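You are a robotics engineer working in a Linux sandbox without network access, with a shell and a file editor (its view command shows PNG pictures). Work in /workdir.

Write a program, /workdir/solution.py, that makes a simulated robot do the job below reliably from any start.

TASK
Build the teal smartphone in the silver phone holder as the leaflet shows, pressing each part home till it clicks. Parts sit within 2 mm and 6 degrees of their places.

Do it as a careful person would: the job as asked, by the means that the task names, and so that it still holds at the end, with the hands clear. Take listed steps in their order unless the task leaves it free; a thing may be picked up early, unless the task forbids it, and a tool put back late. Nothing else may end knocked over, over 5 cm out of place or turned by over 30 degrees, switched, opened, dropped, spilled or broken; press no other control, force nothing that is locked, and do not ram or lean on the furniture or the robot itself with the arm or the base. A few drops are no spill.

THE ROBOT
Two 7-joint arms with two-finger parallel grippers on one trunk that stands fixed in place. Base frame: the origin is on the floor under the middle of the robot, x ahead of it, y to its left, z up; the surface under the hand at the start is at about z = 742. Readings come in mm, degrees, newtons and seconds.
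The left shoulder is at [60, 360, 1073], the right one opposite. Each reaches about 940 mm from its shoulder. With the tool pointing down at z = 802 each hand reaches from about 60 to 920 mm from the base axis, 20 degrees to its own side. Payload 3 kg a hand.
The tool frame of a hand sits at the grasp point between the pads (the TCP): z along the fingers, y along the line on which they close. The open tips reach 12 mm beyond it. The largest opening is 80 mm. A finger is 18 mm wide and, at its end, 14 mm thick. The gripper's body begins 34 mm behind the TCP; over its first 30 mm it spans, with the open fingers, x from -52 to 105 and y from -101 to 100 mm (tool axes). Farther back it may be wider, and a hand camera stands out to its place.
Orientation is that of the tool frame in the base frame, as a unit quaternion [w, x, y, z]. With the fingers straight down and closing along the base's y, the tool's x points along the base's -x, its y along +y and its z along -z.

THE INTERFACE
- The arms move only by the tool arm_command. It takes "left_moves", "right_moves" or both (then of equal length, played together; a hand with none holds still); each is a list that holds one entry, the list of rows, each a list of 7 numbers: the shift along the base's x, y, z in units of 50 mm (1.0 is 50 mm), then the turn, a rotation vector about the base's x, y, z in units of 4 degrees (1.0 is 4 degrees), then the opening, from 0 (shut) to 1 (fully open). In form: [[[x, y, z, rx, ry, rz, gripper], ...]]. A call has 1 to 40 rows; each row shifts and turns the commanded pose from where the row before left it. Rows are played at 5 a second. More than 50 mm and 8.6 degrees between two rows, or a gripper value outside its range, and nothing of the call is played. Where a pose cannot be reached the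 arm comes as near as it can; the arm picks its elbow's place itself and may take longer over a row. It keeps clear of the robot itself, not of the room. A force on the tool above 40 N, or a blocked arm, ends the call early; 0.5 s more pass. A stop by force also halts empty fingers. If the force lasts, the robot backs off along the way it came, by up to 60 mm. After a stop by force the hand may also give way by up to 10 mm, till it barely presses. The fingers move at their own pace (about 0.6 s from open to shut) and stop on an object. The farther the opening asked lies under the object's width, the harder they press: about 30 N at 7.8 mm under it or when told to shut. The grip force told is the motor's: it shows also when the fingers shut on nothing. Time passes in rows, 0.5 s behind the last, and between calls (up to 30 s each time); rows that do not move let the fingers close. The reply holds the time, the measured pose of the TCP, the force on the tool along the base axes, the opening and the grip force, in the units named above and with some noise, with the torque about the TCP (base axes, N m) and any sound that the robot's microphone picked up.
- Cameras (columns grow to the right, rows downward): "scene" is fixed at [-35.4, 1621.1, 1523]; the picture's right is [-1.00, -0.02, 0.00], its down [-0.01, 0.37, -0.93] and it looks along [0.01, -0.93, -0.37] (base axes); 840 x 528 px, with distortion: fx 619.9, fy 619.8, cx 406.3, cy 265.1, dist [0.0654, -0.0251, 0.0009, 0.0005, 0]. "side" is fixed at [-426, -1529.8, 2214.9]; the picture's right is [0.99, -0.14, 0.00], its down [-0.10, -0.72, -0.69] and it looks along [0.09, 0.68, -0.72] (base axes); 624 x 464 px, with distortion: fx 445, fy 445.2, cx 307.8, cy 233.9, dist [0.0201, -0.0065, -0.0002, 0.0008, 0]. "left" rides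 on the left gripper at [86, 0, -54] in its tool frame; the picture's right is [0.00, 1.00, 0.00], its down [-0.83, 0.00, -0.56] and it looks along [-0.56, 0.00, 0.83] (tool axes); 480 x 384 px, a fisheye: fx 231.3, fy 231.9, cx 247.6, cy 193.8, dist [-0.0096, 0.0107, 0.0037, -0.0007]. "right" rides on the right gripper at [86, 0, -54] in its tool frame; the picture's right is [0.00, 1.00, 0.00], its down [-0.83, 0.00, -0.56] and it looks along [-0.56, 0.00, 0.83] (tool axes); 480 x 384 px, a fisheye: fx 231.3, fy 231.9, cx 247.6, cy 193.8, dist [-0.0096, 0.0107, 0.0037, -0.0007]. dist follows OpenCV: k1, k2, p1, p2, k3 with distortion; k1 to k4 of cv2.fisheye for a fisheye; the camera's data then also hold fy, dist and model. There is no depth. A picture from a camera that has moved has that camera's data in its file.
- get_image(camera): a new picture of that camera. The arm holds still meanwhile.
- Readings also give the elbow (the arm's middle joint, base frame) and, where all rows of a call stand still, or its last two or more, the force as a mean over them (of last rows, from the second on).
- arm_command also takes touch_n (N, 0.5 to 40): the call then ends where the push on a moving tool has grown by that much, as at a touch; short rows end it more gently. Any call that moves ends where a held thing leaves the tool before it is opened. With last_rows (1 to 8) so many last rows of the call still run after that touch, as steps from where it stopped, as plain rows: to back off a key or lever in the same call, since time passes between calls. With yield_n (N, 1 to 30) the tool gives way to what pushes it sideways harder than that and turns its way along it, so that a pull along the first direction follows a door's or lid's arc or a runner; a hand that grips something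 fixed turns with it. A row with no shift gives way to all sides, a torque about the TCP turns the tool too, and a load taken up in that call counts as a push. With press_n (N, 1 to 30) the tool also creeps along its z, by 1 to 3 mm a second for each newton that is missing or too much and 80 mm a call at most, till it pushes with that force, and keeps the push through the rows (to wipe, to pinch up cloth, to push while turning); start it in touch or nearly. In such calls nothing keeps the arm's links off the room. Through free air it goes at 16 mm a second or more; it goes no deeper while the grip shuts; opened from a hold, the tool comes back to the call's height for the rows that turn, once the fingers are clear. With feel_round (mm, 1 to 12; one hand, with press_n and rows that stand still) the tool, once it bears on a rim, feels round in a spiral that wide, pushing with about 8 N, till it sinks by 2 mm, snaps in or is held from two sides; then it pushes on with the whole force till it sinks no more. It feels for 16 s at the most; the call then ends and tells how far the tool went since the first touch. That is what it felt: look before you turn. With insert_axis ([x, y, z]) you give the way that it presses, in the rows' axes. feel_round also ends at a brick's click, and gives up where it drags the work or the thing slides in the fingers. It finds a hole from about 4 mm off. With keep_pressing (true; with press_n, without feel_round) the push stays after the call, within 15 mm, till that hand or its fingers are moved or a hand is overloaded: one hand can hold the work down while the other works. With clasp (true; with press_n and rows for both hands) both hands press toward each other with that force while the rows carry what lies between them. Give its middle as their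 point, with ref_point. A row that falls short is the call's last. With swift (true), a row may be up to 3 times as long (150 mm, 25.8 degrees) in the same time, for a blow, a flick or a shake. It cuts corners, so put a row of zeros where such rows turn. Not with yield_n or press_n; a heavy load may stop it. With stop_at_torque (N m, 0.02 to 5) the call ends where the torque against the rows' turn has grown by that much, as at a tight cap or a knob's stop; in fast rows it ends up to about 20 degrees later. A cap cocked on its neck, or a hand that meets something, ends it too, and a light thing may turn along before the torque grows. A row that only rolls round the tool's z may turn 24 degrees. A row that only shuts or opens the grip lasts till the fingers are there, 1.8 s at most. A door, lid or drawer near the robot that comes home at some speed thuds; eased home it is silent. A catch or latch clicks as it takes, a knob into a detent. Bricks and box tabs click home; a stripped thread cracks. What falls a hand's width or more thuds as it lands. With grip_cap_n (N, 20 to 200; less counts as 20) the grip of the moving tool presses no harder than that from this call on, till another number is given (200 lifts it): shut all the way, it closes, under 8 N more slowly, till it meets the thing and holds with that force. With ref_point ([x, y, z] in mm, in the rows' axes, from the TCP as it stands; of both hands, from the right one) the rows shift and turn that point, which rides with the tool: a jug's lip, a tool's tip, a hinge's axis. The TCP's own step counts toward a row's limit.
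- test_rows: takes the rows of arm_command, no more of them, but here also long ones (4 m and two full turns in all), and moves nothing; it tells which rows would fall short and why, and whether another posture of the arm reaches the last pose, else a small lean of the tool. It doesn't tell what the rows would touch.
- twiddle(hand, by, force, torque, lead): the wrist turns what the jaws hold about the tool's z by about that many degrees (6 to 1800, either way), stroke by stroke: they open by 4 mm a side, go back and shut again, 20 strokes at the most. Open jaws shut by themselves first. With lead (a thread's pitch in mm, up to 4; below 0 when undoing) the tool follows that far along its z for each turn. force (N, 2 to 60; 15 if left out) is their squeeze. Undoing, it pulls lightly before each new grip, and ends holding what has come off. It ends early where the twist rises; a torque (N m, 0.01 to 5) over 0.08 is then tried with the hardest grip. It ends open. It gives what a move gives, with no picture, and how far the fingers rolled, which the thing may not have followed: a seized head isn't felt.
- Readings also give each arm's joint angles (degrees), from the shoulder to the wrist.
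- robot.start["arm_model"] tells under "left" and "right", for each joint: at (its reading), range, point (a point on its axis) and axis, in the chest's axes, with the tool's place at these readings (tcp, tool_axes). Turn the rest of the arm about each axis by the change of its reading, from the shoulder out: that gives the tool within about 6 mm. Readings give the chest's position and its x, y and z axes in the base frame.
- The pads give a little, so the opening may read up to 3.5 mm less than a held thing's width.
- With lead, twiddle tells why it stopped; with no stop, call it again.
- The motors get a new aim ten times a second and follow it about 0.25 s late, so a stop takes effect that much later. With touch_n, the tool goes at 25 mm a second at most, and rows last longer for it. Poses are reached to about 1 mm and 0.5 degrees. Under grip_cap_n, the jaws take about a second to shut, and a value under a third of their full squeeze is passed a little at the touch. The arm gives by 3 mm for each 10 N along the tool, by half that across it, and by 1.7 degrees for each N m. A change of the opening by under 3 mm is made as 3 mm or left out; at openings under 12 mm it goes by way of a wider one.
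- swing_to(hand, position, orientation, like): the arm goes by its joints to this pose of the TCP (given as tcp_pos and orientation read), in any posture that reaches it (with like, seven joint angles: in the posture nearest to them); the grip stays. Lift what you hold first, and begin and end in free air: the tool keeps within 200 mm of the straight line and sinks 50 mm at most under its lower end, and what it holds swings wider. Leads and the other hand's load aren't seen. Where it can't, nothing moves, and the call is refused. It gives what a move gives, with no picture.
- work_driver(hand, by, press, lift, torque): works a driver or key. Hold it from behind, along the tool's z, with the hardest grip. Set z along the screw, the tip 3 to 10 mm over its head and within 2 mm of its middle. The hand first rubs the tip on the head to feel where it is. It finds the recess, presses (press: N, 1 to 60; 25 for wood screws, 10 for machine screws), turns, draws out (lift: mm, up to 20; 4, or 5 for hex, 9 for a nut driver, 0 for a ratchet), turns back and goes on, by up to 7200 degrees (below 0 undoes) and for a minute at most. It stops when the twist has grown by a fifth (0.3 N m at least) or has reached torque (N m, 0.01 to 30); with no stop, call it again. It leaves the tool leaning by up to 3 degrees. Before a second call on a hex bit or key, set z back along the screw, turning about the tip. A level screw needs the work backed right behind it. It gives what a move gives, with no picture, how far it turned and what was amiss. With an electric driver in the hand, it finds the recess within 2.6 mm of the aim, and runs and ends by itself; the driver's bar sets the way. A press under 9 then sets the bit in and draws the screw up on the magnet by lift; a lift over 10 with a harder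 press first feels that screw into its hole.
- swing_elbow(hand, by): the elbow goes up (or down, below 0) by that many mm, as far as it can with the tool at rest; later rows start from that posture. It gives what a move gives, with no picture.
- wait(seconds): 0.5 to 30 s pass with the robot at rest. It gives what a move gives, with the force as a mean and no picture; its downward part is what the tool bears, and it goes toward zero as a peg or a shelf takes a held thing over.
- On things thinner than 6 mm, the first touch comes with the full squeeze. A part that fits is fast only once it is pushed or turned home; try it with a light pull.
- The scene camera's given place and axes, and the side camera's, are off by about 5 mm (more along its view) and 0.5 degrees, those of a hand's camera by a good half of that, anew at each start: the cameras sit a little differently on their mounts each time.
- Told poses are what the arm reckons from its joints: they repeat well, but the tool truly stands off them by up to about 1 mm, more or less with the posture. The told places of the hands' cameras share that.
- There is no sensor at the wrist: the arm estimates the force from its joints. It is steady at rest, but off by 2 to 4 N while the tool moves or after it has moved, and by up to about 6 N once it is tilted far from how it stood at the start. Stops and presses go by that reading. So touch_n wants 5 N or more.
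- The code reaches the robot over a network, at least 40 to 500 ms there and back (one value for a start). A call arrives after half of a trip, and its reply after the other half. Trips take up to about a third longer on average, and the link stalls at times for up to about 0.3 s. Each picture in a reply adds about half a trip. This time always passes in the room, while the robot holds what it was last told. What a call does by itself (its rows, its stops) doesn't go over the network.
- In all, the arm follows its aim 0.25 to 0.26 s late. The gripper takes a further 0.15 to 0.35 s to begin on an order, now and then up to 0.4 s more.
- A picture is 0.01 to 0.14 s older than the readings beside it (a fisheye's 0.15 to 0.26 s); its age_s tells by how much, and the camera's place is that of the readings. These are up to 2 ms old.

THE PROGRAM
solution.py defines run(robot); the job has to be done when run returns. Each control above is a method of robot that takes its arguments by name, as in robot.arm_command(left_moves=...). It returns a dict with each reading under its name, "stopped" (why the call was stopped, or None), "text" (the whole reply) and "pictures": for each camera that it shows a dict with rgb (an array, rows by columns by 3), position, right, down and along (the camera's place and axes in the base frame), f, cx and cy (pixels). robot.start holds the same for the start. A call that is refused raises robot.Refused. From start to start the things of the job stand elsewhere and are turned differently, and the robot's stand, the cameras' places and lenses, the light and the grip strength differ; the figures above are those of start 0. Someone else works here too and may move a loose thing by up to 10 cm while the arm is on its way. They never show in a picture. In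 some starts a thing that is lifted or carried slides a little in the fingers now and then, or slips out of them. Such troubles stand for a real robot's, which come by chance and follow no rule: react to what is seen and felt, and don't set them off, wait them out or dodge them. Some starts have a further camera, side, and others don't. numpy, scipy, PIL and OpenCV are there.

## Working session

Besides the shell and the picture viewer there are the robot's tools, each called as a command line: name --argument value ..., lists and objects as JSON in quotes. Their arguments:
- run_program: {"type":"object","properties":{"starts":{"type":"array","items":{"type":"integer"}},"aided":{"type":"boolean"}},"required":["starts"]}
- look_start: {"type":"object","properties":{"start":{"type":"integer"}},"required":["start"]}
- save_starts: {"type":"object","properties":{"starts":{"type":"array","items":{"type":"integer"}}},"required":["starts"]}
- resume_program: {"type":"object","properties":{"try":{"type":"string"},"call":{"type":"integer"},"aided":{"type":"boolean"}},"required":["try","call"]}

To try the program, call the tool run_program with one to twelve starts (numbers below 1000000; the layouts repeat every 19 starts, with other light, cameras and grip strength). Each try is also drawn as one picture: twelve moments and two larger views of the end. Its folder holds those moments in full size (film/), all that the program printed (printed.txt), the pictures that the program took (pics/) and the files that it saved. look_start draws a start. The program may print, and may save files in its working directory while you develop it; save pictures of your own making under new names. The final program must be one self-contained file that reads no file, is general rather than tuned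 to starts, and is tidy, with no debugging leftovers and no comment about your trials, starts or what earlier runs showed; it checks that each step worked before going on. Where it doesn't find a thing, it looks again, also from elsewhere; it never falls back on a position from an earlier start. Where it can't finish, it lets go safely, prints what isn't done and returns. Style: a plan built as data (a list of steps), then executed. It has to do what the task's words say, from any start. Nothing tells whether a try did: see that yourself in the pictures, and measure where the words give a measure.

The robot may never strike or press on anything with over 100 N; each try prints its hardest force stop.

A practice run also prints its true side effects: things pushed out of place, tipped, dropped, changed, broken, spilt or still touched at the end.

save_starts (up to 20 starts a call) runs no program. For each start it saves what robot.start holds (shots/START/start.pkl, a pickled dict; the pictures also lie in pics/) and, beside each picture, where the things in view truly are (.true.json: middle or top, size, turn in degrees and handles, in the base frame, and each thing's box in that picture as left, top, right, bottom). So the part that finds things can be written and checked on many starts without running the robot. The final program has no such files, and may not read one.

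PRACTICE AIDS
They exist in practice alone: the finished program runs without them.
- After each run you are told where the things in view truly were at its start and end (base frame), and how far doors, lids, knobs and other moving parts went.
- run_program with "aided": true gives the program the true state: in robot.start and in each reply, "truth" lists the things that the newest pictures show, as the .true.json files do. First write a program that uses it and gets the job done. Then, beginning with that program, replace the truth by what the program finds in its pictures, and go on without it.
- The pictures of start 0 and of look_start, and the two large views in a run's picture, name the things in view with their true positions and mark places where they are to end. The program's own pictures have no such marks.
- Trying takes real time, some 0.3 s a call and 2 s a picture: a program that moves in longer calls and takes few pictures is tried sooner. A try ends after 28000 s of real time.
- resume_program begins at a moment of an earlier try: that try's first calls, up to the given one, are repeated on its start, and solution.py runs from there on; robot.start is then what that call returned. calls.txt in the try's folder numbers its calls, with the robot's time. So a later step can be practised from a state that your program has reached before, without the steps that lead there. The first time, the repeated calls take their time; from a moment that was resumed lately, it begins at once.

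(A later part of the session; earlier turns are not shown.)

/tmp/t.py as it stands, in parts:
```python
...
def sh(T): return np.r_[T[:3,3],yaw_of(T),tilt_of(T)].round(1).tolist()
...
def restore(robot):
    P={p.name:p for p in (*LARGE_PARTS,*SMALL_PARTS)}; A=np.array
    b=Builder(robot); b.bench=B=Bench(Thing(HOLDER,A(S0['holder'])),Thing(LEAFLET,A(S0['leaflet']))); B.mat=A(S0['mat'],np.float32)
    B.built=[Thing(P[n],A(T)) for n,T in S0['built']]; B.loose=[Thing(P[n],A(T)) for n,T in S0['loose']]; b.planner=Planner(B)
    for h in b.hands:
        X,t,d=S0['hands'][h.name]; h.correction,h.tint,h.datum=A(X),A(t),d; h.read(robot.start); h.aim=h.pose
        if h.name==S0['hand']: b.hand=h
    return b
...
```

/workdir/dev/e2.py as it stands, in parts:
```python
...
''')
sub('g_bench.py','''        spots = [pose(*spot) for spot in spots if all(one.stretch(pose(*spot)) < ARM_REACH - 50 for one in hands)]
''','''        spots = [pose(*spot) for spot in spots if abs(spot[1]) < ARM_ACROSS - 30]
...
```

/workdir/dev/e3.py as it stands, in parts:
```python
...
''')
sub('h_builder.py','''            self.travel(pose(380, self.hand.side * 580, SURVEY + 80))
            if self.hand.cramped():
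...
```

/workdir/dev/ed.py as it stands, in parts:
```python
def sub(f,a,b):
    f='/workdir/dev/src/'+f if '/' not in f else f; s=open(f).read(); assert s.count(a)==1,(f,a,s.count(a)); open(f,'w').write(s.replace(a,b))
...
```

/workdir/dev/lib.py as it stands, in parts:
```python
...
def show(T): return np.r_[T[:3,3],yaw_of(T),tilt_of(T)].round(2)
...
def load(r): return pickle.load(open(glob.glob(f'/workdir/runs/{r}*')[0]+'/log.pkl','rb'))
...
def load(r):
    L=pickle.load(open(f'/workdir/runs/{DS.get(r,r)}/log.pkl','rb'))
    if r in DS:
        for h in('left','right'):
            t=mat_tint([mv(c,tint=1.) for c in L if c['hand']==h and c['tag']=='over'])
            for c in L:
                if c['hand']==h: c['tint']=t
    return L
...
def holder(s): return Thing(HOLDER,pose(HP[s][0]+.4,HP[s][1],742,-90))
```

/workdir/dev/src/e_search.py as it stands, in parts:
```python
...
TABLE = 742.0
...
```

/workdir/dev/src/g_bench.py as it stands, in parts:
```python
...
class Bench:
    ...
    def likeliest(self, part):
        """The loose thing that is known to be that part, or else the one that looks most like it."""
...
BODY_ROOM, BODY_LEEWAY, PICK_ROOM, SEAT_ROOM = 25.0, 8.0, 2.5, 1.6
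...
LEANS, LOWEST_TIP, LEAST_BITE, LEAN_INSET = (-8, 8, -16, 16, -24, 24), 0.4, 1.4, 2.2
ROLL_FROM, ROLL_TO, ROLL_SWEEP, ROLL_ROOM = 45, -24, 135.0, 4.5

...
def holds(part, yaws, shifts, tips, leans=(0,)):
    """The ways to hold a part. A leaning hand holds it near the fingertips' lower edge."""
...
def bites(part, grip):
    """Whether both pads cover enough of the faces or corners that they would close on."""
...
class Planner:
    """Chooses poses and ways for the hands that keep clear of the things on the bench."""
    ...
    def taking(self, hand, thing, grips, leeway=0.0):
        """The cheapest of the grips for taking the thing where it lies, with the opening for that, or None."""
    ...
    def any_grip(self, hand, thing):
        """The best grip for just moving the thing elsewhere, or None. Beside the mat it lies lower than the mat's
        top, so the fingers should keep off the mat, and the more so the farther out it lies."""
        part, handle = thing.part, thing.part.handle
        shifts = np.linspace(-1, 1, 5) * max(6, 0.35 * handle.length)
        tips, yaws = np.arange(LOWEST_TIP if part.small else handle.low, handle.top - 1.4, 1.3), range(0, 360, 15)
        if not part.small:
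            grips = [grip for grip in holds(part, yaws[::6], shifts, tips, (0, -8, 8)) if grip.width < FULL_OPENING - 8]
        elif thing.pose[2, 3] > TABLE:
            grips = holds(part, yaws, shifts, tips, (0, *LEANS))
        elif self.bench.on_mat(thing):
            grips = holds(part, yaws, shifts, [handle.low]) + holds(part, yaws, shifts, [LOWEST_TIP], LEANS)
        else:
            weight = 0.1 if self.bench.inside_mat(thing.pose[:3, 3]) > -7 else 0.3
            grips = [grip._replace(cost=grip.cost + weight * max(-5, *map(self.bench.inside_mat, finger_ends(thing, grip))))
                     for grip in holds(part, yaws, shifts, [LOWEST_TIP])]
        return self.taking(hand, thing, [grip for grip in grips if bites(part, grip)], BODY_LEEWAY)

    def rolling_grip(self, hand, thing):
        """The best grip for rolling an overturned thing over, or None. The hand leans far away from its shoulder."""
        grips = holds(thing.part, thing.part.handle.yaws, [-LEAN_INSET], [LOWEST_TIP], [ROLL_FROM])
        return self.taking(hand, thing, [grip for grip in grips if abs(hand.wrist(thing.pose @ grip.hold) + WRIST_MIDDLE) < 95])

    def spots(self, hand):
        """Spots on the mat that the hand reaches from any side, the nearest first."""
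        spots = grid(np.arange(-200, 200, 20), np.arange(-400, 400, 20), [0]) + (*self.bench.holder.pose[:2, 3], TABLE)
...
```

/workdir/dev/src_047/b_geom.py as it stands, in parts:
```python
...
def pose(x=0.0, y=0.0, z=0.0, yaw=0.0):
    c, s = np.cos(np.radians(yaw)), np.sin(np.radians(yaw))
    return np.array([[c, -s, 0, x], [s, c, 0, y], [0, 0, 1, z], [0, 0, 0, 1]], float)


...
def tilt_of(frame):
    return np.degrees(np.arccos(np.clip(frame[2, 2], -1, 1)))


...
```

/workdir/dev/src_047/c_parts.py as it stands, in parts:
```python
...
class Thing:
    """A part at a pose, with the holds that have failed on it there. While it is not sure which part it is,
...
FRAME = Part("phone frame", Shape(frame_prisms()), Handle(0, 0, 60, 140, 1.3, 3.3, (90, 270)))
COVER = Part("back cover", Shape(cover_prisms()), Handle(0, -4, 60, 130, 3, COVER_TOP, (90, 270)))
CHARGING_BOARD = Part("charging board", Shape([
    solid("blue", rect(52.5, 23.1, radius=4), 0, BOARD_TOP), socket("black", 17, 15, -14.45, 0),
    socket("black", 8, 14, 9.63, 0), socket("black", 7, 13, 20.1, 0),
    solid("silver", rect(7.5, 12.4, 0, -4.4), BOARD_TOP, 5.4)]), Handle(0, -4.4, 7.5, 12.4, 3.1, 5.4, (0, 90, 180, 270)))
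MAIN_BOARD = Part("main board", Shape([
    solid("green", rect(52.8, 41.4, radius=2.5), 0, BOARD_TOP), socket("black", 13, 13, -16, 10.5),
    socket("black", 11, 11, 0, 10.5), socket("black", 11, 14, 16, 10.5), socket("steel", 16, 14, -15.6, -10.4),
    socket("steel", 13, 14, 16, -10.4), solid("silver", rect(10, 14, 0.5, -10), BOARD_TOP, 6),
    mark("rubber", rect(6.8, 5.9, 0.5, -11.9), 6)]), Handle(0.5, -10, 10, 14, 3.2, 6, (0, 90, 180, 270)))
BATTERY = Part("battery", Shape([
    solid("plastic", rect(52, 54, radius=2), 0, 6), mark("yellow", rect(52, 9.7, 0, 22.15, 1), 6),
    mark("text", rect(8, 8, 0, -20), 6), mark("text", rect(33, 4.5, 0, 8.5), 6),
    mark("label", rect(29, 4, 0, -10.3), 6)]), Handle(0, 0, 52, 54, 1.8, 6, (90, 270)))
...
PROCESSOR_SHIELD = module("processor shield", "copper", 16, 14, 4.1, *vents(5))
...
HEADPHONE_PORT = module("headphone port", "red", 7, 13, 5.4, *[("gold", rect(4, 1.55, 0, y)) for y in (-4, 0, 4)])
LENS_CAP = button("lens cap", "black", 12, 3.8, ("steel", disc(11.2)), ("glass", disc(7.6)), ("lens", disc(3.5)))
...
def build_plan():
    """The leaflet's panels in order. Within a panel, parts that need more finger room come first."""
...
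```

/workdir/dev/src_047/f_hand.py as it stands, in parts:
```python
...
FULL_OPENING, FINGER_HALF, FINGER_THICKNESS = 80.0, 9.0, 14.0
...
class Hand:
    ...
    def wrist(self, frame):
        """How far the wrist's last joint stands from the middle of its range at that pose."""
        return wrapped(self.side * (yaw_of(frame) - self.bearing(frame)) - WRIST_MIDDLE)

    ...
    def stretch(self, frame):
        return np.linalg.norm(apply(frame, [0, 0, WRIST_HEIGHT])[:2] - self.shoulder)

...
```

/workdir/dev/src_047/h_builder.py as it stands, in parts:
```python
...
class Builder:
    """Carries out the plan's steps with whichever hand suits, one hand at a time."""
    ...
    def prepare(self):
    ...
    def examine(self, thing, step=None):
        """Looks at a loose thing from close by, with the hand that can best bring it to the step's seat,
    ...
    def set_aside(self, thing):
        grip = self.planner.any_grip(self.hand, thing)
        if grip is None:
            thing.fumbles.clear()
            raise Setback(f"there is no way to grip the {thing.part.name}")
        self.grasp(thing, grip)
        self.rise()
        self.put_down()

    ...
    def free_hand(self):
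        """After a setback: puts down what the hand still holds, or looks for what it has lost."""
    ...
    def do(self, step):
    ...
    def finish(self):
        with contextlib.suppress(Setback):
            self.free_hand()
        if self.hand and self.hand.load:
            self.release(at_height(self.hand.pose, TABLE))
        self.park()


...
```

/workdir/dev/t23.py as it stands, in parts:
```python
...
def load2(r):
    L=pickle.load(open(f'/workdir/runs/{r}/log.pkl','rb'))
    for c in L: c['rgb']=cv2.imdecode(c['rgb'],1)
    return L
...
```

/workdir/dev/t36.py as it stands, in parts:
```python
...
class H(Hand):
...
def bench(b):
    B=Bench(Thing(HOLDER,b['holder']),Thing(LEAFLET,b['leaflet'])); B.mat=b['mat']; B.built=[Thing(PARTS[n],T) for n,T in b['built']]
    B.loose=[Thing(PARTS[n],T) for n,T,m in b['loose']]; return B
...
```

```bash
cd /workdir/dev; cat src/e_search*
```

```text
# ---------------------------------------------------------------- searching pictures

TABLE = 742.0
LEAFLET_LEAN = 58.0
MOUNT_PLAY = np.array([3, 3, 3, 0.3, 0.3, 0.3])
FIXED = 0.01
SPECK_STRENGTH = 0.045
LEAST_MERIT, LEAST_GAIN = 0.55, 0.15

Sighting = namedtuple("Sighting", "merit pose")


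def merit_of(sighting):
    return sighting.merit


class Chart:
    """Views put together as seen from straight above, on the plane of a level frame. Rows run along its y."""

    def __init__(self, views, frame, width, length, pixel):
        xs, ys = (np.arange(-size / 2, size / 2, pixel) for size in (width, length))
        self.views, self.frame, self.pixel = views, frame, pixel
        self.spots = apply(frame, grid(xs, ys, [0])).reshape(len(xs), len(ys), 3).transpose(1, 0, 2)
        self.maps, self.weights = [], []
        for view in views:
            self.maps.append(np.ascontiguousarray(view.project(self.spots), np.float32))
            clear = cv2.remap(view.clear.astype(np.float32), self.maps[-1], None, cv2.INTER_LINEAR) > 0.99
            self.weights.append(clear * (150 ** 2 / ((self.spots - view.camera[:3, 3]) ** 2).sum(axis=2)) ** 6)
        self.seen = sum(self.weights) > 0
        self.tones = self.merged(view.rgb for view in views)

    def merged(self, pictures):
        """The chart's tones from one picture for each view. The nearest camera counts most."""
        total = sum(cv2.remap(smoothed(rgb, 0.3 * (self.pixel - 1)), pixels, None, cv2.INTER_LINEAR) * weight[..., None]
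                    for rgb, pixels, weight in zip(pictures, self.maps, self.weights))
        return tones_of(total / np.maximum(sum(self.weights), 1e-30)[..., None]) * self.seen[..., None]

    def pattern(self, part, yaw):
        """The tones that a part would have on the chart, and where it would cover it."""
        fine, size = 3, 2 * int(part.shape.radius / self.pixel) + 11
        canvas, faces = paint([Thing(part, pose(yaw=yaw))], (), np.full(2, size * fine),
                              lambda points: (points @ self.frame[:3, :2] / self.pixel + size / 2) * fine - 0.5, np.array([0, 0, 1e6]))
        rgb = cv2.resize(usual_colours(faces)[canvas], (size, size), interpolation=cv2.INTER_AREA)
        mask = (canvas[1::fine, 1::fine] > 0).astype(np.float32)
        return tones_of(smoothed(rgb, 0.8)) * mask[..., None], mask

    def peaks(self, values, least):
        """Rows and columns of the values' local peaks, the highest first."""
        spacing = 2 * int(10 / self.pixel) + 1
        found = np.argwhere((values == cv2.dilate(values, np.ones((spacing, spacing)))) & (values > least) & self.seen)
        return sorted(map(tuple, found), key=lambda peak: -values[peak])

    def sightings(self, part, known):
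        """The poses in which the part explains the chart better than the known things alone, the best first."""
        unexplained = ((self.tones - self.merged(view.imagined(known) for view in self.views)) ** 2).sum(axis=2)
        power, yaws, scores = (self.tones ** 2).sum(axis=2), np.arange(0, 360 / part.symmetry, 6), []
        for yaw in yaws:
            pattern, mask = self.pattern(part, yaw)
            before = cv2.filter2D(unexplained, -1, mask)
            after = (cv2.filter2D(power, -1, mask) + (pattern ** 2).sum()
                     - 2 * sum(cv2.filter2D(self.tones[..., c], -1, pattern[..., c]) for c in range(3)))
            around = cv2.filter2D(unexplained, -1, cv2.dilate(mask, np.ones((7, 7))) - mask)
            scores.append((before - after) / (before + after + around))
        best, which = np.max(scores, axis=0), np.argmax(scores, axis=0)
        return [Sighting(best[peak], pose(*self.spots[peak], yaws[which[peak]])) for peak in self.peaks(best, 0.05)]

    def specks(self):
        """Spots where something small stands out from all that surrounds it, and from edges along rows or columns."""
        tones, span = self.tones * np.float32([0.5, 1.5, 1.5]), 2 * int(22 / self.pixel) + 1
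        contrasts = [np.linalg.norm(tones - median_filter(tones, line), axis=2) for line in ((span, 1, 1), (1, span, 1))]
        strength = smoothed(np.minimum(np.minimum(*contrasts), 0.5) * self.seen, 3 / self.pixel)
        radius = round(14 / self.pixel)
        ring = cv2.circle(np.zeros((2 * radius + 1,) * 2, np.uint8), (radius, radius), radius, 1)
        return [self.spots[peak] for peak in self.peaks(strength - cv2.dilate(strength, ring), SPECK_STRENGTH)]

    def mat(self):
        """The outline of the largest stretch in the mat's colour."""
        tones = smoothed(self.tones, 1.5)
        bare = self.seen & (np.abs(tones[..., 1:]) < 0.15).all(axis=2) & (tones[..., 0] > -0.9)
        bare = cv2.morphologyEx(bare.astype(np.uint8), cv2.MORPH_OPEN, np.ones((5, 5)))
        labels = cv2.connectedComponents(bare)[1]
        return cv2.convexHull(self.spots[labels == np.bincount(labels[labels > 0]).argmax(), :2].astype(np.float32))


def best_views(views, thing, count=2):
    """The nearest views that show most of a thing."""
    points = thing.points()[::4]
    ranked = sorted(((view.share_seen(points) ** 2 / np.linalg.norm(view.camera[:3, 3] - thing.pose[:3, 3]), index)
                     for index, view in enumerate(views)), reverse=True)
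    return [views[index] for worth, index in ranked[:count] if worth > 0.5 * ranked[0][0]]


def resting(part, frame, supports):
    """The pose in which the part comes to lie when it is lowered from a level frame onto the things and the table."""
    local = part.shape.underside
    tops = np.max([np.full(len(local), TABLE), *(thing.tops(apply(frame, local)) for thing in supports)], axis=0)
    slopes = (-0.7, 0.7)
    z, along_x, along_y = linprog([1, 0, 0], -np.c_[np.ones(len(local)), local[:, :2]], -tops, bounds=[(TABLE, None), slopes, slopes]).x
    return pose(*frame[:2, 3], z, yaw_of(frame)) @ rigid(turn(np.degrees(np.arctan([along_y, -along_x, 0]))))


def buried(part, frame, known):
    """Whether a small part at that pose would be inside one of the known things."""
    return part.small and any(thing.tops(frame[None, :3, 3])[0] > frame[2, 3] + 1.8 for thing in known)


def surroundings(part, frame):
    """Points that span a little more than the part at that pose."""
    return apply(frame, part.shape.points * (1.2, 1.2, 1))


def judged(views, things, known, focus, soften=0.0):
    """The first thing's pose, with how well the things explain all pixels in the focus."""
    matches = [match for view in views if (match := compare(view, things, known, soften, focus))]
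    return Sighting(float(np.mean([match.score + match.likeness for match in matches] or [0])), things[0].pose)


def lying_pose(views, part, sighted, known):
    """Fits a part sighted at some level: on the table and on the things there, and turned either way round.
    The merit is nil where the known things alone explain the pictures as well."""
    views = best_views(views, Thing(part, sighted))
    if not views:
        return Sighting(0.0, sighted)

    def at_level(z):
        spot = views[0].on_plane(views[0].project(sighted[:3, 3]), np.eye(4), z + 0.7 * part.shape.height)
        return pose(*spot[:2], z, yaw_of(sighted))

    def fitted(start):
        z, tilt = FIXED if start[2, 3] < TABLE + 0.5 else 2, FIXED if part.small or tilt_of(start) < 1 else 4
        found = fit(views, [Thing(part, start)], (8, 8, z, tilt, tilt, 8), known, (1.5, 0.0) if part.small else (4.0, 2.0, 0.0))
        return Sighting(-np.inf, start) if buried(part, found.pose, known) else judged(views, [Thing(part, found.pose)], known, focus)

    level = resting(part, sighted, known)[2, 3]
    starts = [at_level(TABLE)] + [resting(part, at_level(level), known)] * bool(level > TABLE + 1)
    focus = np.concatenate([surroundings(part, start) for start in starts])
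    best = max(map(fitted, starts), key=merit_of)
    width, length = bounds(part.shape.points[:, :2])[2:]
    turns = [] if part.symmetry > 1 else [90, 180, 270] if 0.7 < width / length < 1.4 else [180]
    best = max([best, *(fitted(best.pose @ pose(yaw=yaw)) for yaw in turns)], key=merit_of)
    return best if best.merit > judged(views, known, (), focus).merit + LEAST_GAIN else best._replace(merit=0.0)


def turned(views, part, frame, backdrop, focus):
    """The part at a spot, roughly turned the way that suits the views best."""
    things = [Thing(part, pose(*frame[:3, 3], yaw)) for yaw in np.arange(0, 360 / part.symmetry, 30)]
    return max(things, key=lambda thing: judged(views, [thing], backdrop, focus, 1.0).merit)


def identify(views, frame, kinds):
    """The small thing near a level frame, with the merit and pose of each kind of part that it might be."""
    merits = {}
    for _ in range(2):
        focus = apply(frame, np.r_[np.c_[disc(28), np.zeros(20)], np.c_[disc(28), np.full(20, 7)]])
        for part in kinds:
            found = fit(views, [turned(views, part, frame, (), focus)], (4, 4, FIXED, FIXED, FIXED, 20), softens=(1.5, 0.0))
            seen = np.mean([view.share_seen(apply(found.pose, part.shape.points)) for view in views])
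            merits[part] = Sighting(seen * judged(views, [Thing(part, found.pose)], (), focus).merit, found.pose)
        ranked = sorted(merits, key=lambda part: -merits[part].merit)
        best = merits[ranked[0]].pose
        kinds, frame = ranked if apart(best, frame) > 2 else ranked[:4], best
    return Thing(kinds[0], frame, merits)


def mat_tint(views):
    """The gains that give the mat, which covers most of the table in front of the robot, its usual colour."""
    chart = Chart(views, pose(560, -50, TABLE), 300, 600, 3)
    ground = np.array(COLOURS["ground"])
    return ground / ((ground + 20) * np.exp(np.median(chart.tones[chart.seen], axis=0) @ inverse(OPPONENTS)) - 20)


def find_holder(views):
    """The cameras do not yet agree closely, so the holder is fitted to each view by itself."""
    sightings = Chart(views, pose(600, -50, TABLE + 9), 560, 760, 3).sightings(HOLDER, [])[:3]
    things = [Thing(HOLDER, at_height(sighting.pose, TABLE)) for sighting in sightings]
    fits = [fit([view], [thing], (10, 10, FIXED, FIXED, FIXED, 8)) for thing in things for view in best_views(views, thing)]
    return max([Sighting(0.0, None), *(Sighting(found.score + found.likeness, found.pose) for found in fits)], key=merit_of)


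def find_leaflet(views, holder):
    """The leaflet's foot is a long edge from mat to white beyond the top of the holder."""
    edges = []
    for yaw in np.arange(-24, 25, 2):
        chart = Chart(views, holder.pose @ pose(yaw=yaw) @ pose(y=190), 1000, 220, 2.5)
        white = chart.tones @ np.float32([0.5, 0, -0.7])
        step = np.clip(white[4:] - white[:-4], -0.1, 0.3) * chart.seen[4:] * chart.seen[:-4]
        step *= np.exp(-(chart.tones[:-4] ** 2 @ np.float32([1, 10, 10])))
        strength = cv2.blur(step, (int(420 / chart.pixel), 1), borderType=cv2.BORDER_CONSTANT)
        row, column = np.unravel_index(strength.argmax(), strength.shape)
        edges.append((strength.max(), *chart.spots[row + 2, column], yaw_of(chart.frame) + 90))
    strength, *foot = max(edges)
    return Sighting(strength, pose(*foot) @ rigid(turn([0, -LEAFLET_LEAN, 0])))


def calibrate(views, holder):
    """The correction of a camera's mount with which all its views agree on the holder, and the holder's pose."""
    correction, place = np.eye(4), holder.pose
    for softens in ((4.0, 2.0, 1.0), (1.0, 0.0)):
        sights = []
        for view in views:
            found = fit([view], [Thing(HOLDER, place)], (8, 8, 3, 0.6, 0.6, 3), softens=softens)
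            values, vectors = np.linalg.eigh(found.normal)
            root = np.sqrt(np.maximum(values, 0))[:, None] * vectors.T
            sights.append((view.camera, inverse(view.camera) @ found.pose, root))

        def errors(x):
            misses = [root @ twist_between(camera @ nudged(np.eye(4), x[:6]) @ seen, pose(x[6], x[7], TABLE, x[8]))
                      for camera, seen, root in sights]
            return np.concatenate([*misses, twist_between(np.eye(4), correction @ nudged(np.eye(4), x[:6])) / MOUNT_PLAY])

        best = least_squares(errors, np.r_[np.zeros(6), place[:2, 3], yaw_of(place)], loss="soft_l1", f_scale=2).x
        change, place = nudged(np.eye(4), best[:6]), pose(best[6], best[7], TABLE, best[8])
        correction = correction @ change
        for view in views:
            view.camera = view.camera @ change
    return correction, place
```

```bash
cd /workdir; ls shots | head -30; python - <<'E'
import json,glob,numpy as np,collections
seen={}
for d in sorted(glob.glob('shots/*')):
    s=int(d.split('/')[-1])
    th={}
    for f in glob.glob(d+'/pics/*.true.json'):
        j=json.load(open(f))
        for t in (j if isinstance(j,list) else j.get('things',j)):
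            th[(t['name'],tuple(t['centre'][:2]))]=t
    seen[s]=th
by=collections.defaultdict(list)
for s,th in seen.items():
    for (n,c),t in th.items():
        st=min(np.hypot(c[0]-60,c[1]-360),np.hypot(c[0]-60,c[1]+360))
        by[n].append(round(st))
for n,v in by.items(): print(n,len(v),sorted(v)[-6:],sorted(v)[:3])
E
```

```text
0
1
10
11
12
13
14
15
16
17
18
2
3
4
5
6
7
8
9
phone frame 19 [553, 553, 558, 571, 596, 636] [384, 396, 444]
main board 19 [665, 682, 712, 712, 716, 754] [511, 557, 559]
charging board 19 [533, 570, 588, 604, 606, 677] [391, 398, 424]
processor shield 18 [580, 586, 639, 649, 653, 672] [298, 329, 382]
radio shield 18 [610, 623, 624, 646, 739, 747] [304, 395, 400]
earpiece 19 [562, 568, 599, 607, 614, 672] [315, 391, 417]
main camera 19 [594, 596, 607, 626, 727, 732] [347, 376, 391]
wide camera 18 [514, 536, 540, 574, 596, 749] [322, 356, 362]
zoom camera 19 [583, 614, 650, 661, 664, 680] [350, 366, 403]
loudspeaker 19 [549, 559, 598, 626, 644, 700] [382, 411, 429]
vibration unit 17 [569, 572, 608, 621, 646, 646] [287, 355, 393]
headphone port 17 [558, 561, 578, 594, 610, 651] [277, 342, 350]
slim battery 19 [639, 686, 690, 715, 715, 726] [498, 532, 542]
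back cover 19 [506, 522, 533, 571, 647, 719] [346, 403, 408]
lens cap 37 [580, 587, 604, 604, 606, 612] [304, 336, 340]
fingerprint reader 4 [449, 527, 600, 698] [449, 527, 600]
board rest 2 [656, 716] [656, 716]
```

```bash
cd /workdir/dev; python - <<'E'
from ed import *
sub('g_bench.py','''        return self.taking(hand, thing, [grip for grip in grips if bites(part, grip)], BODY_LEEWAY)
''','''        return self.taking(hand, thing, [grip for grip in grips if bites(part, grip)], BODY_LEEWAY)

    def far_grip(self, hand, thing):
        """The best grip with a steeply leaning hand, which reaches farther out than an upright one, or None."""
        part = thing.part
        yaws, tip = range(0, 360, 15 if part.symmetry > 4 else 90), LOWEST_TIP if part.small else part.handle.low
        grips = [grip for grip in holds(part, yaws, [0], [tip], FAR_LEANS) if grip.width < FULL_OPENING - 8]
        return self.taking(hand, thing, grips, BODY_LEEWAY)
''')
sub('g_bench.py','''ROLL_FROM, ROLL_TO''','''FAR_LEANS = (-12, 12, -20, 20, -28, 28, -36, 36, -44, 44)
ROLL_FROM, ROLL_TO''')
sub('h_builder.py','''        grip = self.planner.any_grip(self.hand, thing)
''','''        grip = self.planner.any_grip(self.hand, thing) or self.planner.far_grip(self.hand, thing)
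''')
E
cat mk.sh mkres.py x8.py t23.py | head -80; sh mk.sh
cat > t48.py <<'E'
from t36 import *
L=load2('047_start313'); B=bench(L[78]['bench']); P=Planner(B); h=H('right')
t=[t for t in B.loose if t.part is PROCESSOR_SHIELD][0]
print(show(t.pose),show(B.leaflet.pose),show(B.holder.pose))
g=P.any_grip(h,t); print(g)
g=P.far_grip(h,t); print(g.cost,show(g.hold),h.stretch(t.pose@g.hold),h.wrist(t.pose@g.hold))
import itertools
B.loose=[]
for part in (PROCESSOR_SHIELD,HEADPHONE_PORT,LENS_CAP,MAIN_BOARD,CHARGING_BOARD,BATTERY,COVER,FRAME):
    row=[]
    for x in (820,840,860,880,900,920):
        ok=0;ls=[]
        for yaw in range(0,180,15):
            t=Thing(part,pose(x,-400,TABLE,yaw)); g=P.any_grip(h,t) or P.far_grip(h,t)
            ok+=g is not None
            if g: ls.append(round(tilt_of(g.hold)))
        row.append('%d(%s)'%(ok,max(ls,default='')))
    print(part.name,row)
E
time python t48.py
```

```text
cd /workdir/dev; cat src/*.py ${1:-tail_log.py} > ../solution.py; cd ..; python -c "import solution"
# usage: mkres.py RUN K  -> prints call number of picture K, writes /tmp/state.py
import sys
from t23 import *
r,k=sys.argv[1],int(sys.argv[2]); L=pickle.load(open(f'/workdir/runs/{r}/log.pkl','rb'))
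calls=[l for l in open(f'/workdir/runs/{r}/calls.txt') if 'get_image' in l]; print(calls[k-1])
c=L[k-1]; hs={}
for d in L[:k]: hs[d['hand']]=(d['X'].tolist(),np.array(d['tint']).tolist(),float(d['datum']))
b=L[k]['bench']
S=dict(hands=hs,hand=c['hand'],holder=b['holder'].tolist(),leaflet=b['leaflet'].tolist(),mat=b['mat'].tolist(),built=[(n,T.tolist()) for n,T in b['built']],loose=[(n,T.tolist()) for n,T,m in b['loose']])
open('/tmp/state.py','w').write('\nS0=%r\n'%S+'''
def restore(robot):
    P={p.name:p for p in (*LARGE_PARTS,*SMALL_PARTS)}; A=np.array
    b=Builder(robot); b.bench=B=Bench(Thing(HOLDER,A(S0['holder'])),Thing(LEAFLET,A(S0['leaflet']))); B.mat=A(S0['mat'],np.float32)
    B.built=[Thing(P[n],A(T)) for n,T in S0['built']]; B.loose=[Thing(P[n],A(T)) for n,T in S0['loose']]; b.planner=Planner(B)
    for h in b.hands:
        X,t,d=S0['hands'][h.name]; h.correction,h.tint,h.datum=A(X),A(t),d; h.read(robot.start); h.aim=h.pose
        if h.name==S0['hand']: b.hand=h
    return b
''')
ROLL=1.5; SHIFT=0.0
def _run(robot):
    b=restore(robot); step=build_plan()[3]; STATE['stepobj']=step; hand=b.hand; thing=b.bench.likeliest(EARPIECE)
    target,opening=b.planner.press_pose(hand,step,thing); seat=b.bench.seat(step)
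    before=b.snaps()
    b.travel(raised(target,7),opening); hand.settle(raised(target,3.5),0.5); f0=hand.force[2]
    def done():
        if hand.force[2]-f0>2:
            r=robot.get_image(camera='scene'); hand.listen(r)
            print(round(hand.force[2]-f0),round(hand.pose[2,3]-target[2,3],1),[(t['centre'],t['foot_top_z'],t['tilt']) for t in r['truth'] if t['name'] in('phone frame','charging board')])
        return b.snaps()>before
    hand.sink(raised(target,-3),14.5,done)
    target=nudged(target,np.r_[SHIFT*seat[:3,1],-ROLL*seat[:3,0]])
    hand.sink(raised(target,-3),14.5,done); print(EV[-1],hand.width,twist_between(target,hand.pose).round(2)); b.rise()
from lib import *
def load2(r):
    L=pickle.load(open(f'/workdir/runs/{r}/log.pkl','rb'))
    for c in L: c['rgb']=cv2.imdecode(c['rgb'],1)
    return L
PARTS['battery']=BATTERY
def things(b): return [Thing(HOLDER,b['holder'])]+[Thing(PARTS[n],T) for n,T in b['built']]+[Thing(PARTS[n],T) for n,T,m in b['loose'] if not PARTS[n].small]
if __name__=='__main__':
  for r in sys.argv[1:]:
    L=load2(r); print(r)
    for i,c in enumerate(L):
        if not c['tag'].startswith('check_hold'): continue
        name,hold,landing=c['load']; part=PARTS[name]; out=[]
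        for k in (i-1,i):
            d=L[k]; v=mv(d); held=Thing(part,d['H']@inverse(hold))
            bd=[t for t in things(d['bench']) if t.part is not part]
            f=fit([v],[held],(1.5,1.5,FIXED,FIXED,FIXED,FIXED),bd); g=fit([v],[held],(1.5,1.5,1.5,FIXED,FIXED,FIXED),bd)
            rel=lambda T:(inverse(d['H'])@T)[:3,3]-inverse(hold)[:3,3]
            tr=[t for t in d['truth'] if t['name'].endswith(name)]
            tr=min(tr,key=lambda t:np.hypot(*(t['centre'][:2]-held.pose[:2,3]))) if tr else None
            out+=['fit',rel(f.pose)[:2].round(1),'fz',rel(g.pose).round(1),'tr',tr and rel(pose(*tr['centre'][:2],tr['foot_top_z'][0])).round(1),'|']
        print('%3d %-6s %s tip %.1f'%(i,name[:6],c['hand'][0],hold[2,3]),*out)
[ 876.88 -421.19  742.    155.19    0.  ] [848.71 -12.55 742.     2.07  58.  ] [679.37  21.43 742.   -89.89   0.05]
None
3.766208536195946 [ -6.26   0.     3.48 180.    20.  ] 754.9509338591489 65.37064322660925
processor shield ['12(0)', '12(12)', '12(12)', '12(20)', '12(28)', '10(36)']
headphone port ['12(0)', '12(12)', '12(12)', '12(20)', '12(28)', '10(36)']
lens cap ['12(0)', '12(12)', '12(12)', '12(20)', '12(20)', '12(28)']
main board ['12(0)', '12(8)', '12(20)', '12(28)', '12(36)', '9(44)']
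charging board ['12(0)', '12(8)', '12(20)', '12(20)', '12(28)', '10(44)']
battery ['12(0)', '12(8)', '12(8)', '12(20)', '12(28)', '10(36)']
back cover ['12(0)', '11(8)', '10(36)', '8(28)', '7(44)', '5(44)']
phone frame ['12(0)', '11(0)', '10(36)', '8(28)', '7(44)', '5(36)']
real	0m35.532s
user	0m35.181s
sys	0m0.344s
```

```bash
cd /workdir/dev; python mkres.py 047_start313 76; cat > x9.py <<'E'
def _run(robot):
    b=restore(robot); steps=build_plan()[5:7]
    for s in steps: b.do(s)
    b.finish()
E
cat tail_log.py /tmp/state.py x9.py > /tmp/t.py; sh mk.sh /tmp/t.py; ls ../runs | tail -3
```

```text
412 845.3 s get_image

047_start325
047_start327
047_start328
```

resume_program --try "047_start313" --call 412 --aided true

```text
start 313: the program ran to its end; ended at 1088 s after 130 calls; force stops 0; side effects: none; picture: runs/048_start313/film.png
truly, at the start (base frame, mm): phone frame middle [617.0, 386.0, 745.0], turned -81.0 degrees; main board middle [763.0, 223.0, 756.0], turned -104.0 degrees; charging board middle [576.0, 298.0, 755.0], turned -63.0 degrees; processor shield middle [787.0, -386.0, 744.0], turned -72.0 degrees; radio shield middle [656.0, -110.0, 744.0], turned 144.0 degrees; earpiece middle [552.0, -77.0, 745.0], turned -44.0 degrees; main camera middle [561.0, -17.0, 745.0], turned 14.0 degrees; wide camera middle [735.0, -212.0, 745.0], turned -93.0 degrees; zoom camera middle [509.0, -290.0, 745.0], turned 164.0 degrees; loudspeaker middle [541.0, -213.0, 745.0], turned 163.0 degrees; vibration unit middle [649.0, 120.0, 744.0], turned -151.0 degrees; slim battery middle [784.0, 310.0, 756.0], turned -104.0 degrees; back cover middle [585.0, 268.0, 748.0], turned -115.0 degrees; lens cap middle [606.0, -261.0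, 744.0], turned 99.0 degrees; lens cap middle [575.0, 186.0, 744.0], turned -172.0 degrees; lens cap middle [536.0, 28.0, 744.0], turned -7.0 degrees
truly, at the end (base frame, mm): phone frame middle [680.0, 20.0, 759.0], turned -90.0 degrees; main board middle [716.0, 20.0, 762.0], turned -90.0 degrees; charging board middle [625.0, 20.0, 762.0], turned -91.0 degrees; processor shield middle [705.0, 36.0, 763.0], turned 89.0 degrees; radio shield middle [705.0, 4.0, 763.0], turned 90.0 degrees; earpiece middle [742.0, 20.0, 762.0], turned -90.0 degrees; main camera middle [561.0, -17.0, 745.0], turned 14.0 degrees; wide camera middle [726.0, 20.0, 764.0], turned 180.0 degrees; zoom camera middle [509.0, -290.0, 745.0], turned 164.0 degrees; loudspeaker middle [541.0, -213.0, 745.0], turned 163.0 degrees; vibration unit middle [649.0, 120.0, 744.0], turned -151.0 degrees; slim battery middle [784.0, 310.0, 756.0], turned -104.0 degrees; back cover middle [585.0, 268.0, 748.0], turned -115.0 degrees; lens cap middle [606.0, -261.0, 744.0], turned 99.0 degrees; lens cap middle [575.0, 186.0, 744.0], turned -172.0 degrees; lens cap middle [536.0, 28.0, 744.0], turned -7.0 degrees
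proc:8 wide:6 {'snap': 2} t 1087.4 real 596 cpu 16
```

```bash
cd /workdir/dev; cat ../runs/048_start313/events.txt | cut -c1-220; cat > x10.py <<'E'
Planner.any_grip=lambda *a:None
def _run(robot):
    global FAR_LEANS
    b=Builder(robot); b.prepare(); steps=build_plan()
    lean=(28,36)[int(abs(b.bench.holder.pose[0,3]))%2]; FAR_LEANS=(-lean,lean); print('lean',lean)
    for i in (0,1,2,12,13,14,11,4):
        s=steps[i]; STATE['stepobj']=steps[0]
        try:
            t=b.bench.likeliest(s.part); b.examine(t); p0=sh(t.pose); b.set_aside(t); p1=sh(t.pose); r=b.examine(t); print(s.part.name,p0,p1,r,sh(t.pose))
        except Setback as e:
            print(s.part.name,e); b.free_hand()
    b.finish()
E
cat tail_log.py x10.py > /tmp/t.py; sh mk.sh /tmp/t.py
```

```text
0 == processor shield t 845.3 real 430 n 4
2   measure right proces > processor shield True [1.6, 1.02, 0.0] [877.5, -421.1, 742.0, 155.0, 0.0] ([877.0, -421.0], 740.0, -25.0, 0)
2   pick processor shield cost 3.8 hold [-6.3, 0.0, 3.5, 180.0, 20.0] seatyaw False 14.0 22.0
2    sink 6.6/-0 5.7/0 4.6/1 4.5/3 4.4/5 xy [0.2 0.2] F [-1.  1.]
2   held w 12.8 16.1
2    sink 11.0/-2 9.8/-1 8.6/-1 7.4/-1 6.5/-0 5.5/0 5.0/5 5.0/6 xy [-0.4 -0. ] F [-1. -1.]
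2   put down [579.0, -132.4, 786.3, 90.2, 20.4]
4   measure right proces > processor shield True [1.52, 0.78, 0.0] [579.0, -136.7, 742.0, -89.8, 0.0] ([578.0, -137.0], 742.0, 90.0, 0)
4   pick processor shield cost 0.8 hold [0.0, 0.0, 1.3, 180.0, 0.0] seatyaw 180 14.0 22.0
4    sink 4.4/-0 3.2/0 2.1/1 0.8/0 -0.4/-0 xy [0.7 0.9] F [ 1. -1.]
4   held w 13.2 18.4
6    phone [ 1.59  0.42 -0.36] [-0.23 -0.13  0.04]
6    sink 3.6/0 2.7/1 1.5/0 0.1/1 xy [-0.3  0.1] F [-0. -1.]
8    phone [ 0.01 -0.43  0.05] [-0.26 -0.04  0.04]
8   measure right proces > processor shield True [1.51, 0.92, 0.54] ('SEAT', [0.2, -0.4, 1.8, -0.5, 0.1], 'off 0.40') ([705.0, 36.0], 762.0, 89.0, 0)
8   press [0.0, 0.0, 4.1, 180.0, 0.0] 0
8    sink 5.1/-0 4.4/-1 4.2/1 4.1/2 4.1/3 3.9/8 3.6/10 3.5/13 2.6/14snap xy [0.3 0.2] F [-1. -1.]
8 == wide camera t 987.5 real 529 n 72
10   measure right wide c > wide camera True [0.11, 1.65, 0.0] [735.5, -212.1, 742.0, -4.3, 0.0] ([735.0, -212.0], 742.0, -93.0, 0)
10   pick wide camera cost 1.2 hold [0.0, 0.0, 1.3, 90.0, 0.0] seatyaw 90 11.0 19.0
10    sink 5.9/-0 4.8/0 4.1/2 2.0/1 0.9/1 -0.2/0 xy [-0.2 -0.1] F [-1. -1.]
10   held w 10.0 18.8
12    phone [-0.03 -0.67 -0.11] [-0.24 -0.02  0.  ]
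12    sink 3.6/-1 2.5/-1 1.6/-1 0.1/-2 xy [ 0.2 -0.4] F [0. 1.]
14    phone [0.01 0.47 0.13] [-0.2  -0.09 -0.08]
14   measure right wide c > wide camera True [0.0, 1.54, 0.04] ('SEAT', [-0.1, -0.5, 1.9, -2.4, 0.3], 'off 0.58') ([726.0, 20.0], 762.0, 180.0, 0)
14   press [0.0, 0.0, 6.2, 180.0, 0.0] 0
14    sink 5.6/-0 4.3/0 3.8/2 4.0/4 3.9/5 3.7/7 3.6/10 3.5/13 2.4/15snap xy [0.7 0.2] F [1. 0.]
```

run_program --starts '[321,330,331]' --aided true

```text
start 321: the program ran to its end; ended at 716 s after 367 calls; force stops 1, the hardest at 40 N; side effects: none; picture: runs/049_start321/film.png
truly, at the start (base frame, mm): phone frame middle [568.0, 283.0, 745.0], turned 145.0 degrees; main board middle [688.0, 171.0, 756.0], turned -88.0 degrees; charging board middle [510.0, 142.0, 756.0], turned 60.0 degrees; processor shield middle [471.0, -221.0, 744.0], turned -24.0 degrees; radio shield middle [534.0, -194.0, 744.0], turned 41.0 degrees; earpiece middle [458.0, -123.0, 745.0], turned 175.0 degrees; main camera middle [501.0, -35.0, 745.0], turned -2.0 degrees; wide camera middle [536.0, -388.0, 745.0], turned 66.0 degrees; zoom camera middle [673.0, -386.0, 745.0], turned 78.0 degrees; loudspeaker middle [662.0, -190.0, 745.0], turned 165.0 degrees; vibration unit middle [680.0, -157.0, 744.0], turned 17.0 degrees; slim battery middle [684.0, 261.0, 756.0], turned -88.0 degrees; back cover middle [520.0, 149.0, 748.0], turned -80.0 degrees; lens cap middle [576.0, -251.0, 744.0], turned 13.0 degrees; lens cap middle [431.0, -285.0, 743.0], turned -134.0 degrees; fingerprint reader middle [508.0, -337.0, 744.0], turned -64.0 degrees
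truly, at the end (base frame, mm): phone frame middle [568.0, 39.0, 745.0], turned -60.0 degrees; main board middle [488.0, -81.0, 745.0], turned -90.0 degrees; charging board middle [600.0, 180.0, 756.0], turned -160.0 degrees; processor shield middle [471.0, -221.0, 744.0], turned -24.0 degrees; radio shield middle [528.0, -200.0, 744.0], turned -91.0 degrees; earpiece middle [458.0, -123.0, 745.0], turned 175.0 degrees; main camera middle [501.0, -35.0, 745.0], turned -2.0 degrees; wide camera middle [536.0, -388.0, 745.0], turned 66.0 degrees; loudspeaker middle [662.0, -190.0, 745.0], turned 165.0 degrees; vibration unit middle [680.0, -157.0, 744.0], turned 17.0 degrees; headphone port middle [470.0, 81.0, 745.0], turned -90.0 degrees; slim battery middle [469.0, 218.0, 745.0], turned 180.0 degrees; back cover middle [588.0, 180.0, 748.0], turned 60.0 degrees; lens cap middle [703.0, -25.0, 744.0], turned 78.0 degrees; lens cap middle [489.0, -161.0, 744.0], turned -11.0 degrees; lens cap middle [431.0, -285.0, 743.0], turned -134.0 degrees
lean 28
phone frame [566.0, 284.5, 742.6, 145.4, 0.0] [568.4, 39.9, 742.0, -59.7, 0.0] True [567.3, 40.7, 742.1, -59.9, 0.1]
charging board the left hand was stopped: stopped in row 1 (left hand): the force on the tool passed its limit at 40 N (the readings are from after the stop); the commanded pose is now the measured one
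main board [685.9, 171.9, 753.6, -88.1, 0.0] [488.6, -79.7, 742.0, -90.0, 0.0] True [487.1, -81.2, 741.8, -90.1, 0.0]
battery [683.1, 262.1, 753.0, -88.2, 0.0] [469.3, 219.7, 742.0, 179.8, 0.0] True [468.1, 219.3, 742.4, 179.6, 0.0]
back cover [518.7, 150.4, 742.5, -79.9, 0.0] [588.6, 180.6, 742.0, 60.1, 0.0] True [586.4, 181.5, 742.3, 60.0, 0.0]
lens cap [574.1, -252.3, 742.0, -5.8, 0.0] [488.9, -161.0, 742.0, -30.4, 0.0] True [487.7, -161.6, 742.0, -31.5, 0.0]
headphone port [740.4, -212.2, 742.0, 108.7, 0.0] [468.9, 78.9, 742.0, 90.1, 0.0] True [468.5, 82.3, 742.0, 90.8, 0.0]
radio shield [531.9, -194.9, 742.0, -139.7, 0.0] [528.5, -200.2, 742.0, 90.0, 0.0] True [526.6, -200.6, 742.0, 89.3, 0.0]
 {} t 716.4 real 657 cpu 111

start 330: the program crashed; ended at 451 s after 230 calls; force stops 0; side effects: none; picture: runs/049_start330/film.png
truly, at the start (base frame, mm): phone frame middle [426.0, 109.0, 745.0], turned -80.0 degrees; main board middle [557.0, 241.0, 756.0], turned -90.0 degrees; charging board middle [452.0, 198.0, 745.0], turned -92.0 degrees; processor shield middle [449.0, -107.0, 744.0], turned -120.0 degrees; radio shield middle [436.0, -199.0, 744.0], turned 102.0 degrees; earpiece middle [557.0, -155.0, 745.0], turned -178.0 degrees; main camera middle [450.0, -332.0, 745.0], turned -115.0 degrees; wide camera middle [395.0, -192.0, 745.0], turned 0.0 degrees; zoom camera middle [407.0, -79.0, 745.0], turned -149.0 degrees; loudspeaker middle [530.0, -243.0, 745.0], turned 153.0 degrees; vibration unit middle [415.0, -377.0, 744.0], turned 129.0 degrees; headphone port middle [524.0, -134.0, 745.0], turned -178.0 degrees; slim battery middle [557.0, 331.0, 756.0], turned -90.0 degrees; back cover middle [461.0, 321.0, 748.0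], turned -160.0 degrees; lens cap middle [582.0, -196.0, 744.0], turned -35.0 degrees; lens cap middle [343.0, -134.0, 744.0], turned -101.0 degrees
truly, at the end (base frame, mm): phone frame middle [450.0, 90.0, 745.0], turned 120.0 degrees; main board middle [390.0, 212.0, 745.0], turned -29.0 degrees; charging board middle [450.0, 191.0, 745.0], turned -90.0 degrees; processor shield middle [449.0, -107.0, 744.0], turned -120.0 degrees; radio shield middle [436.0, -199.0, 744.0], turned 102.0 degrees; earpiece middle [557.0, -155.0, 745.0], turned -178.0 degrees; main camera middle [450.0, -332.0, 745.0], turned -115.0 degrees; wide camera middle [395.0, -192.0, 745.0], turned 0.0 degrees; zoom camera middle [407.0, -79.0, 745.0], turned -149.0 degrees; loudspeaker middle [530.0, -243.0, 745.0], turned 153.0 degrees; vibration unit middle [415.0, -377.0, 744.0], turned 129.0 degrees; headphone port middle [524.0, -134.0, 745.0], turned -178.0 degrees; slim battery middle [370.0, 130.0, 745.0], turned -60.0 degrees; back cover middle [461.0, 321.0, 748.0], turned -160.0 degrees; lens cap middle [582.0, -196.0, 744.0], turned -35.0 degrees; lens cap middle [343.0, -134.0, 744.0], turned -101.0 degrees
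ent call last):
  File "solution.py", line 1855, in _run
    t=b.bench.likeliest(s.part); b.examine(t); p0=sh(t.pose); b.set_aside(t); p1=sh(t.pose); r=b.examine(t); print(s.part.name,p0,p1,r,sh(t.pose))
                                                              ~~~~~~~~~~~^^^
  File "solution.py", line 1622, in set_aside
    self.grasp(thing, grip)
    ~~~~~~~~~~^^^^^^^^^^^^^
  File "solution.py", line 1775, in g
    try: r=f(self,*a,**k)
           ~^^^^^^^^^^^^^
  File "solution.py", line 1586, in grasp
    self.reach_down(thing, grip)
    ~~~~~~~~~~~~~~~^^^^^^^^^^^^^
  File "solution.py", line 1569, in reach_down
    self.travel(raised(above, 3), grip.opening)
    ~~~~~~~~~~~^^^^^^^^^^^^^^^^^^^^^^^^^^^^^^^^
  File "solution.py", line 1428, in travel
    hand.move(*self.planner.way(hand, target), opening=opening, stride=20 if hand.load else 40, still=2)
    ~~~~~~~~~^^^^^^^^^^^^^^^^^^^^^^^^^^^^^^^^^^^^^^^^^^^^^^^^^^^^^^^^^^^^^^^^^^^^^^^^^^^^^^^^^^^^^^^^^^^
  File "solution.py", line 1775, in g
    try: r=f(self,*a,**k)
           ~^^^^^^^^^^^^^
  File "solution.py", line 960, in move
    raise Setback(f"the {self.name} hand fell short of its aim")
<run_path>.Setback: the left hand fell short of its aim

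During handling of the above exception, another exception occurred:

Traceback (most recent call last):
  File "solution.py", line 1842, in run
    try: _run(robot)
         ~~~~^^^^^^^
  File "solution.py", line 1857, in _run
    print(s.part.name,e); b.free_hand()
                          ~~~~~~~~~~~^^
  File "solution.py", line 1695, in free_hand
    self.park()
    ~~~~~~~~~^^
  File "solution.py", line 1421, in park
    self.travel(pose(380, self.hand.side * 580, SURVEY + 80))
    ~~~~~~~~~~~^^^^^^^^^^^^^^^^^^^^^^^^^^^^^^^^^^^^^^^^^^^^^^
  File "solution.py", line 1428, in travel
    hand.move(*self.planner.way(hand, target), opening=opening, stride=20 if hand.load else 40, still=2)
    ~~~~~~~~~^^^^^^^^^^^^^^^^^^^^^^^^^^^^^^^^^^^^^^^^^^^^^^^^^^^^^^^^^^^^^^^^^^^^^^^^^^^^^^^^^^^^^^^^^^^
  File "solution.py", line 1775, in g
    try: r=f(self,*a,**k)
           ~^^^^^^^^^^^^^
  File "solution.py", line 960, in move
    raise Setback(f"the {self.name} hand fell short of its aim")
<run_path>.Setback: the left hand fell short of its aim

start 331: the program ran to its end; ended at 692 s after 352 calls; force stops 0; side effects: none; picture: runs/049_start331/film.png
truly, at the start (base frame, mm): phone frame middle [443.0, 70.0, 745.0], turned 151.0 degrees; main board middle [622.0, 194.0, 756.0], turned -96.0 degrees; charging board middle [510.0, -169.0, 745.0], turned -101.0 degrees; processor shield middle [421.0, -130.0, 744.0], turned -32.0 degrees; radio shield middle [529.0, -86.0, 744.0], turned 32.0 degrees; earpiece middle [450.0, -335.0, 745.0], turned 102.0 degrees; main camera middle [651.0, -297.0, 745.0], turned 81.0 degrees; wide camera middle [656.0, -369.0, 745.0], turned 18.0 degrees; zoom camera middle [714.0, -173.0, 745.0], turned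 42.0 degrees; loudspeaker middle [590.0, -182.0, 745.0], turned 159.0 degrees; vibration unit middle [587.0, 31.0, 744.0], turned 59.0 degrees; headphone port middle [652.0, -212.0, 745.0], turned 57.0 degrees; slim battery middle [632.0, 284.0, 756.0], turned -96.0 degrees; back cover middle [474.0, 282.0, 748.0], turned 47.0 degrees; lens cap middle [594.0, -348.0, 744.0], turned -127.0 degrees; lens cap middle [637.0, -153.0, 744.0], turned 24.0 degrees
truly, at the end (base frame, mm): phone frame middle [459.0, 92.0, 745.0], turned 150.0 degrees; main board middle [560.0, 172.0, 745.0], turned -120.0 degrees; charging board middle [499.0, -169.0, 745.0], turned 0.0 degrees; processor shield middle [484.0, -137.0, 744.0], turned -37.0 degrees; radio shield middle [529.0, -86.0, 744.0], turned 32.0 degrees; earpiece middle [450.0, -335.0, 745.0], turned 102.0 degrees; main camera middle [651.0, -297.0, 745.0], turned 81.0 degrees; wide camera middle [656.0, -369.0, 745.0], turned 18.0 degrees; zoom camera middle [714.0, -173.0, 745.0], turned 42.0 degrees; loudspeaker middle [590.0, -182.0, 745.0], turned 159.0 degrees; vibration unit middle [587.0, 31.0, 744.0], turned 59.0 degrees; headphone port middle [578.0, -129.0, 745.0], turned -150.0 degrees; slim battery middle [419.0, 211.0, 745.0], turned -90.0 degrees; back cover middle [438.0, -229.0, 748.0], turned -90.0 degrees; lens cap middle [439.0, -70.0, 744.0], turned -88.0 degrees; lens cap middle [542.0, 50.0, 744.0], turned 28.0 degrees
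lean 36
phone frame [442.1, 69.2, 742.2, 151.6, 0.0] [458.9, 90.7, 742.0, 150.0, 0.0] True [458.1, 91.0, 742.1, 149.9, 0.0]
charging board [509.2, -168.7, 741.9, -101.1, 0.0] [499.2, -170.3, 742.0, 0.1, 0.0] True [498.5, -168.8, 741.9, 0.4, 0.0]
main board [621.6, 193.8, 752.9, -96.2, 0.0] [560.2, 171.0, 742.0, -120.1, 0.0] True [559.4, 171.6, 742.1, -120.1, 0.0]
battery [631.7, 283.6, 753.2, -96.0, 0.0] [420.1, 210.3, 742.0, -90.1, 0.0] True [418.9, 210.5, 742.0, -90.0, 0.0]
back cover [473.5, 282.5, 742.1, 47.3, 0.0] [439.6, -229.4, 742.0, -90.0, 0.0] True [437.5, -228.6, 742.4, -90.1, 0.0]
lens cap [592.8, -347.6, 742.0, -10.5, 0.0] [439.8, -68.8, 742.0, 29.9, 0.0] True [438.9, -69.3, 742.0, 32.4, 0.0]
headphone port [651.7, -211.5, 742.0, 57.3, 0.0] [579.9, -129.6, 742.0, -149.8, 0.0] True [578.1, -128.3, 742.0, -149.3, 0.0]
radio shield there is no way to grip the radio shield
 {} t 691.7 real 656 cpu 123
```

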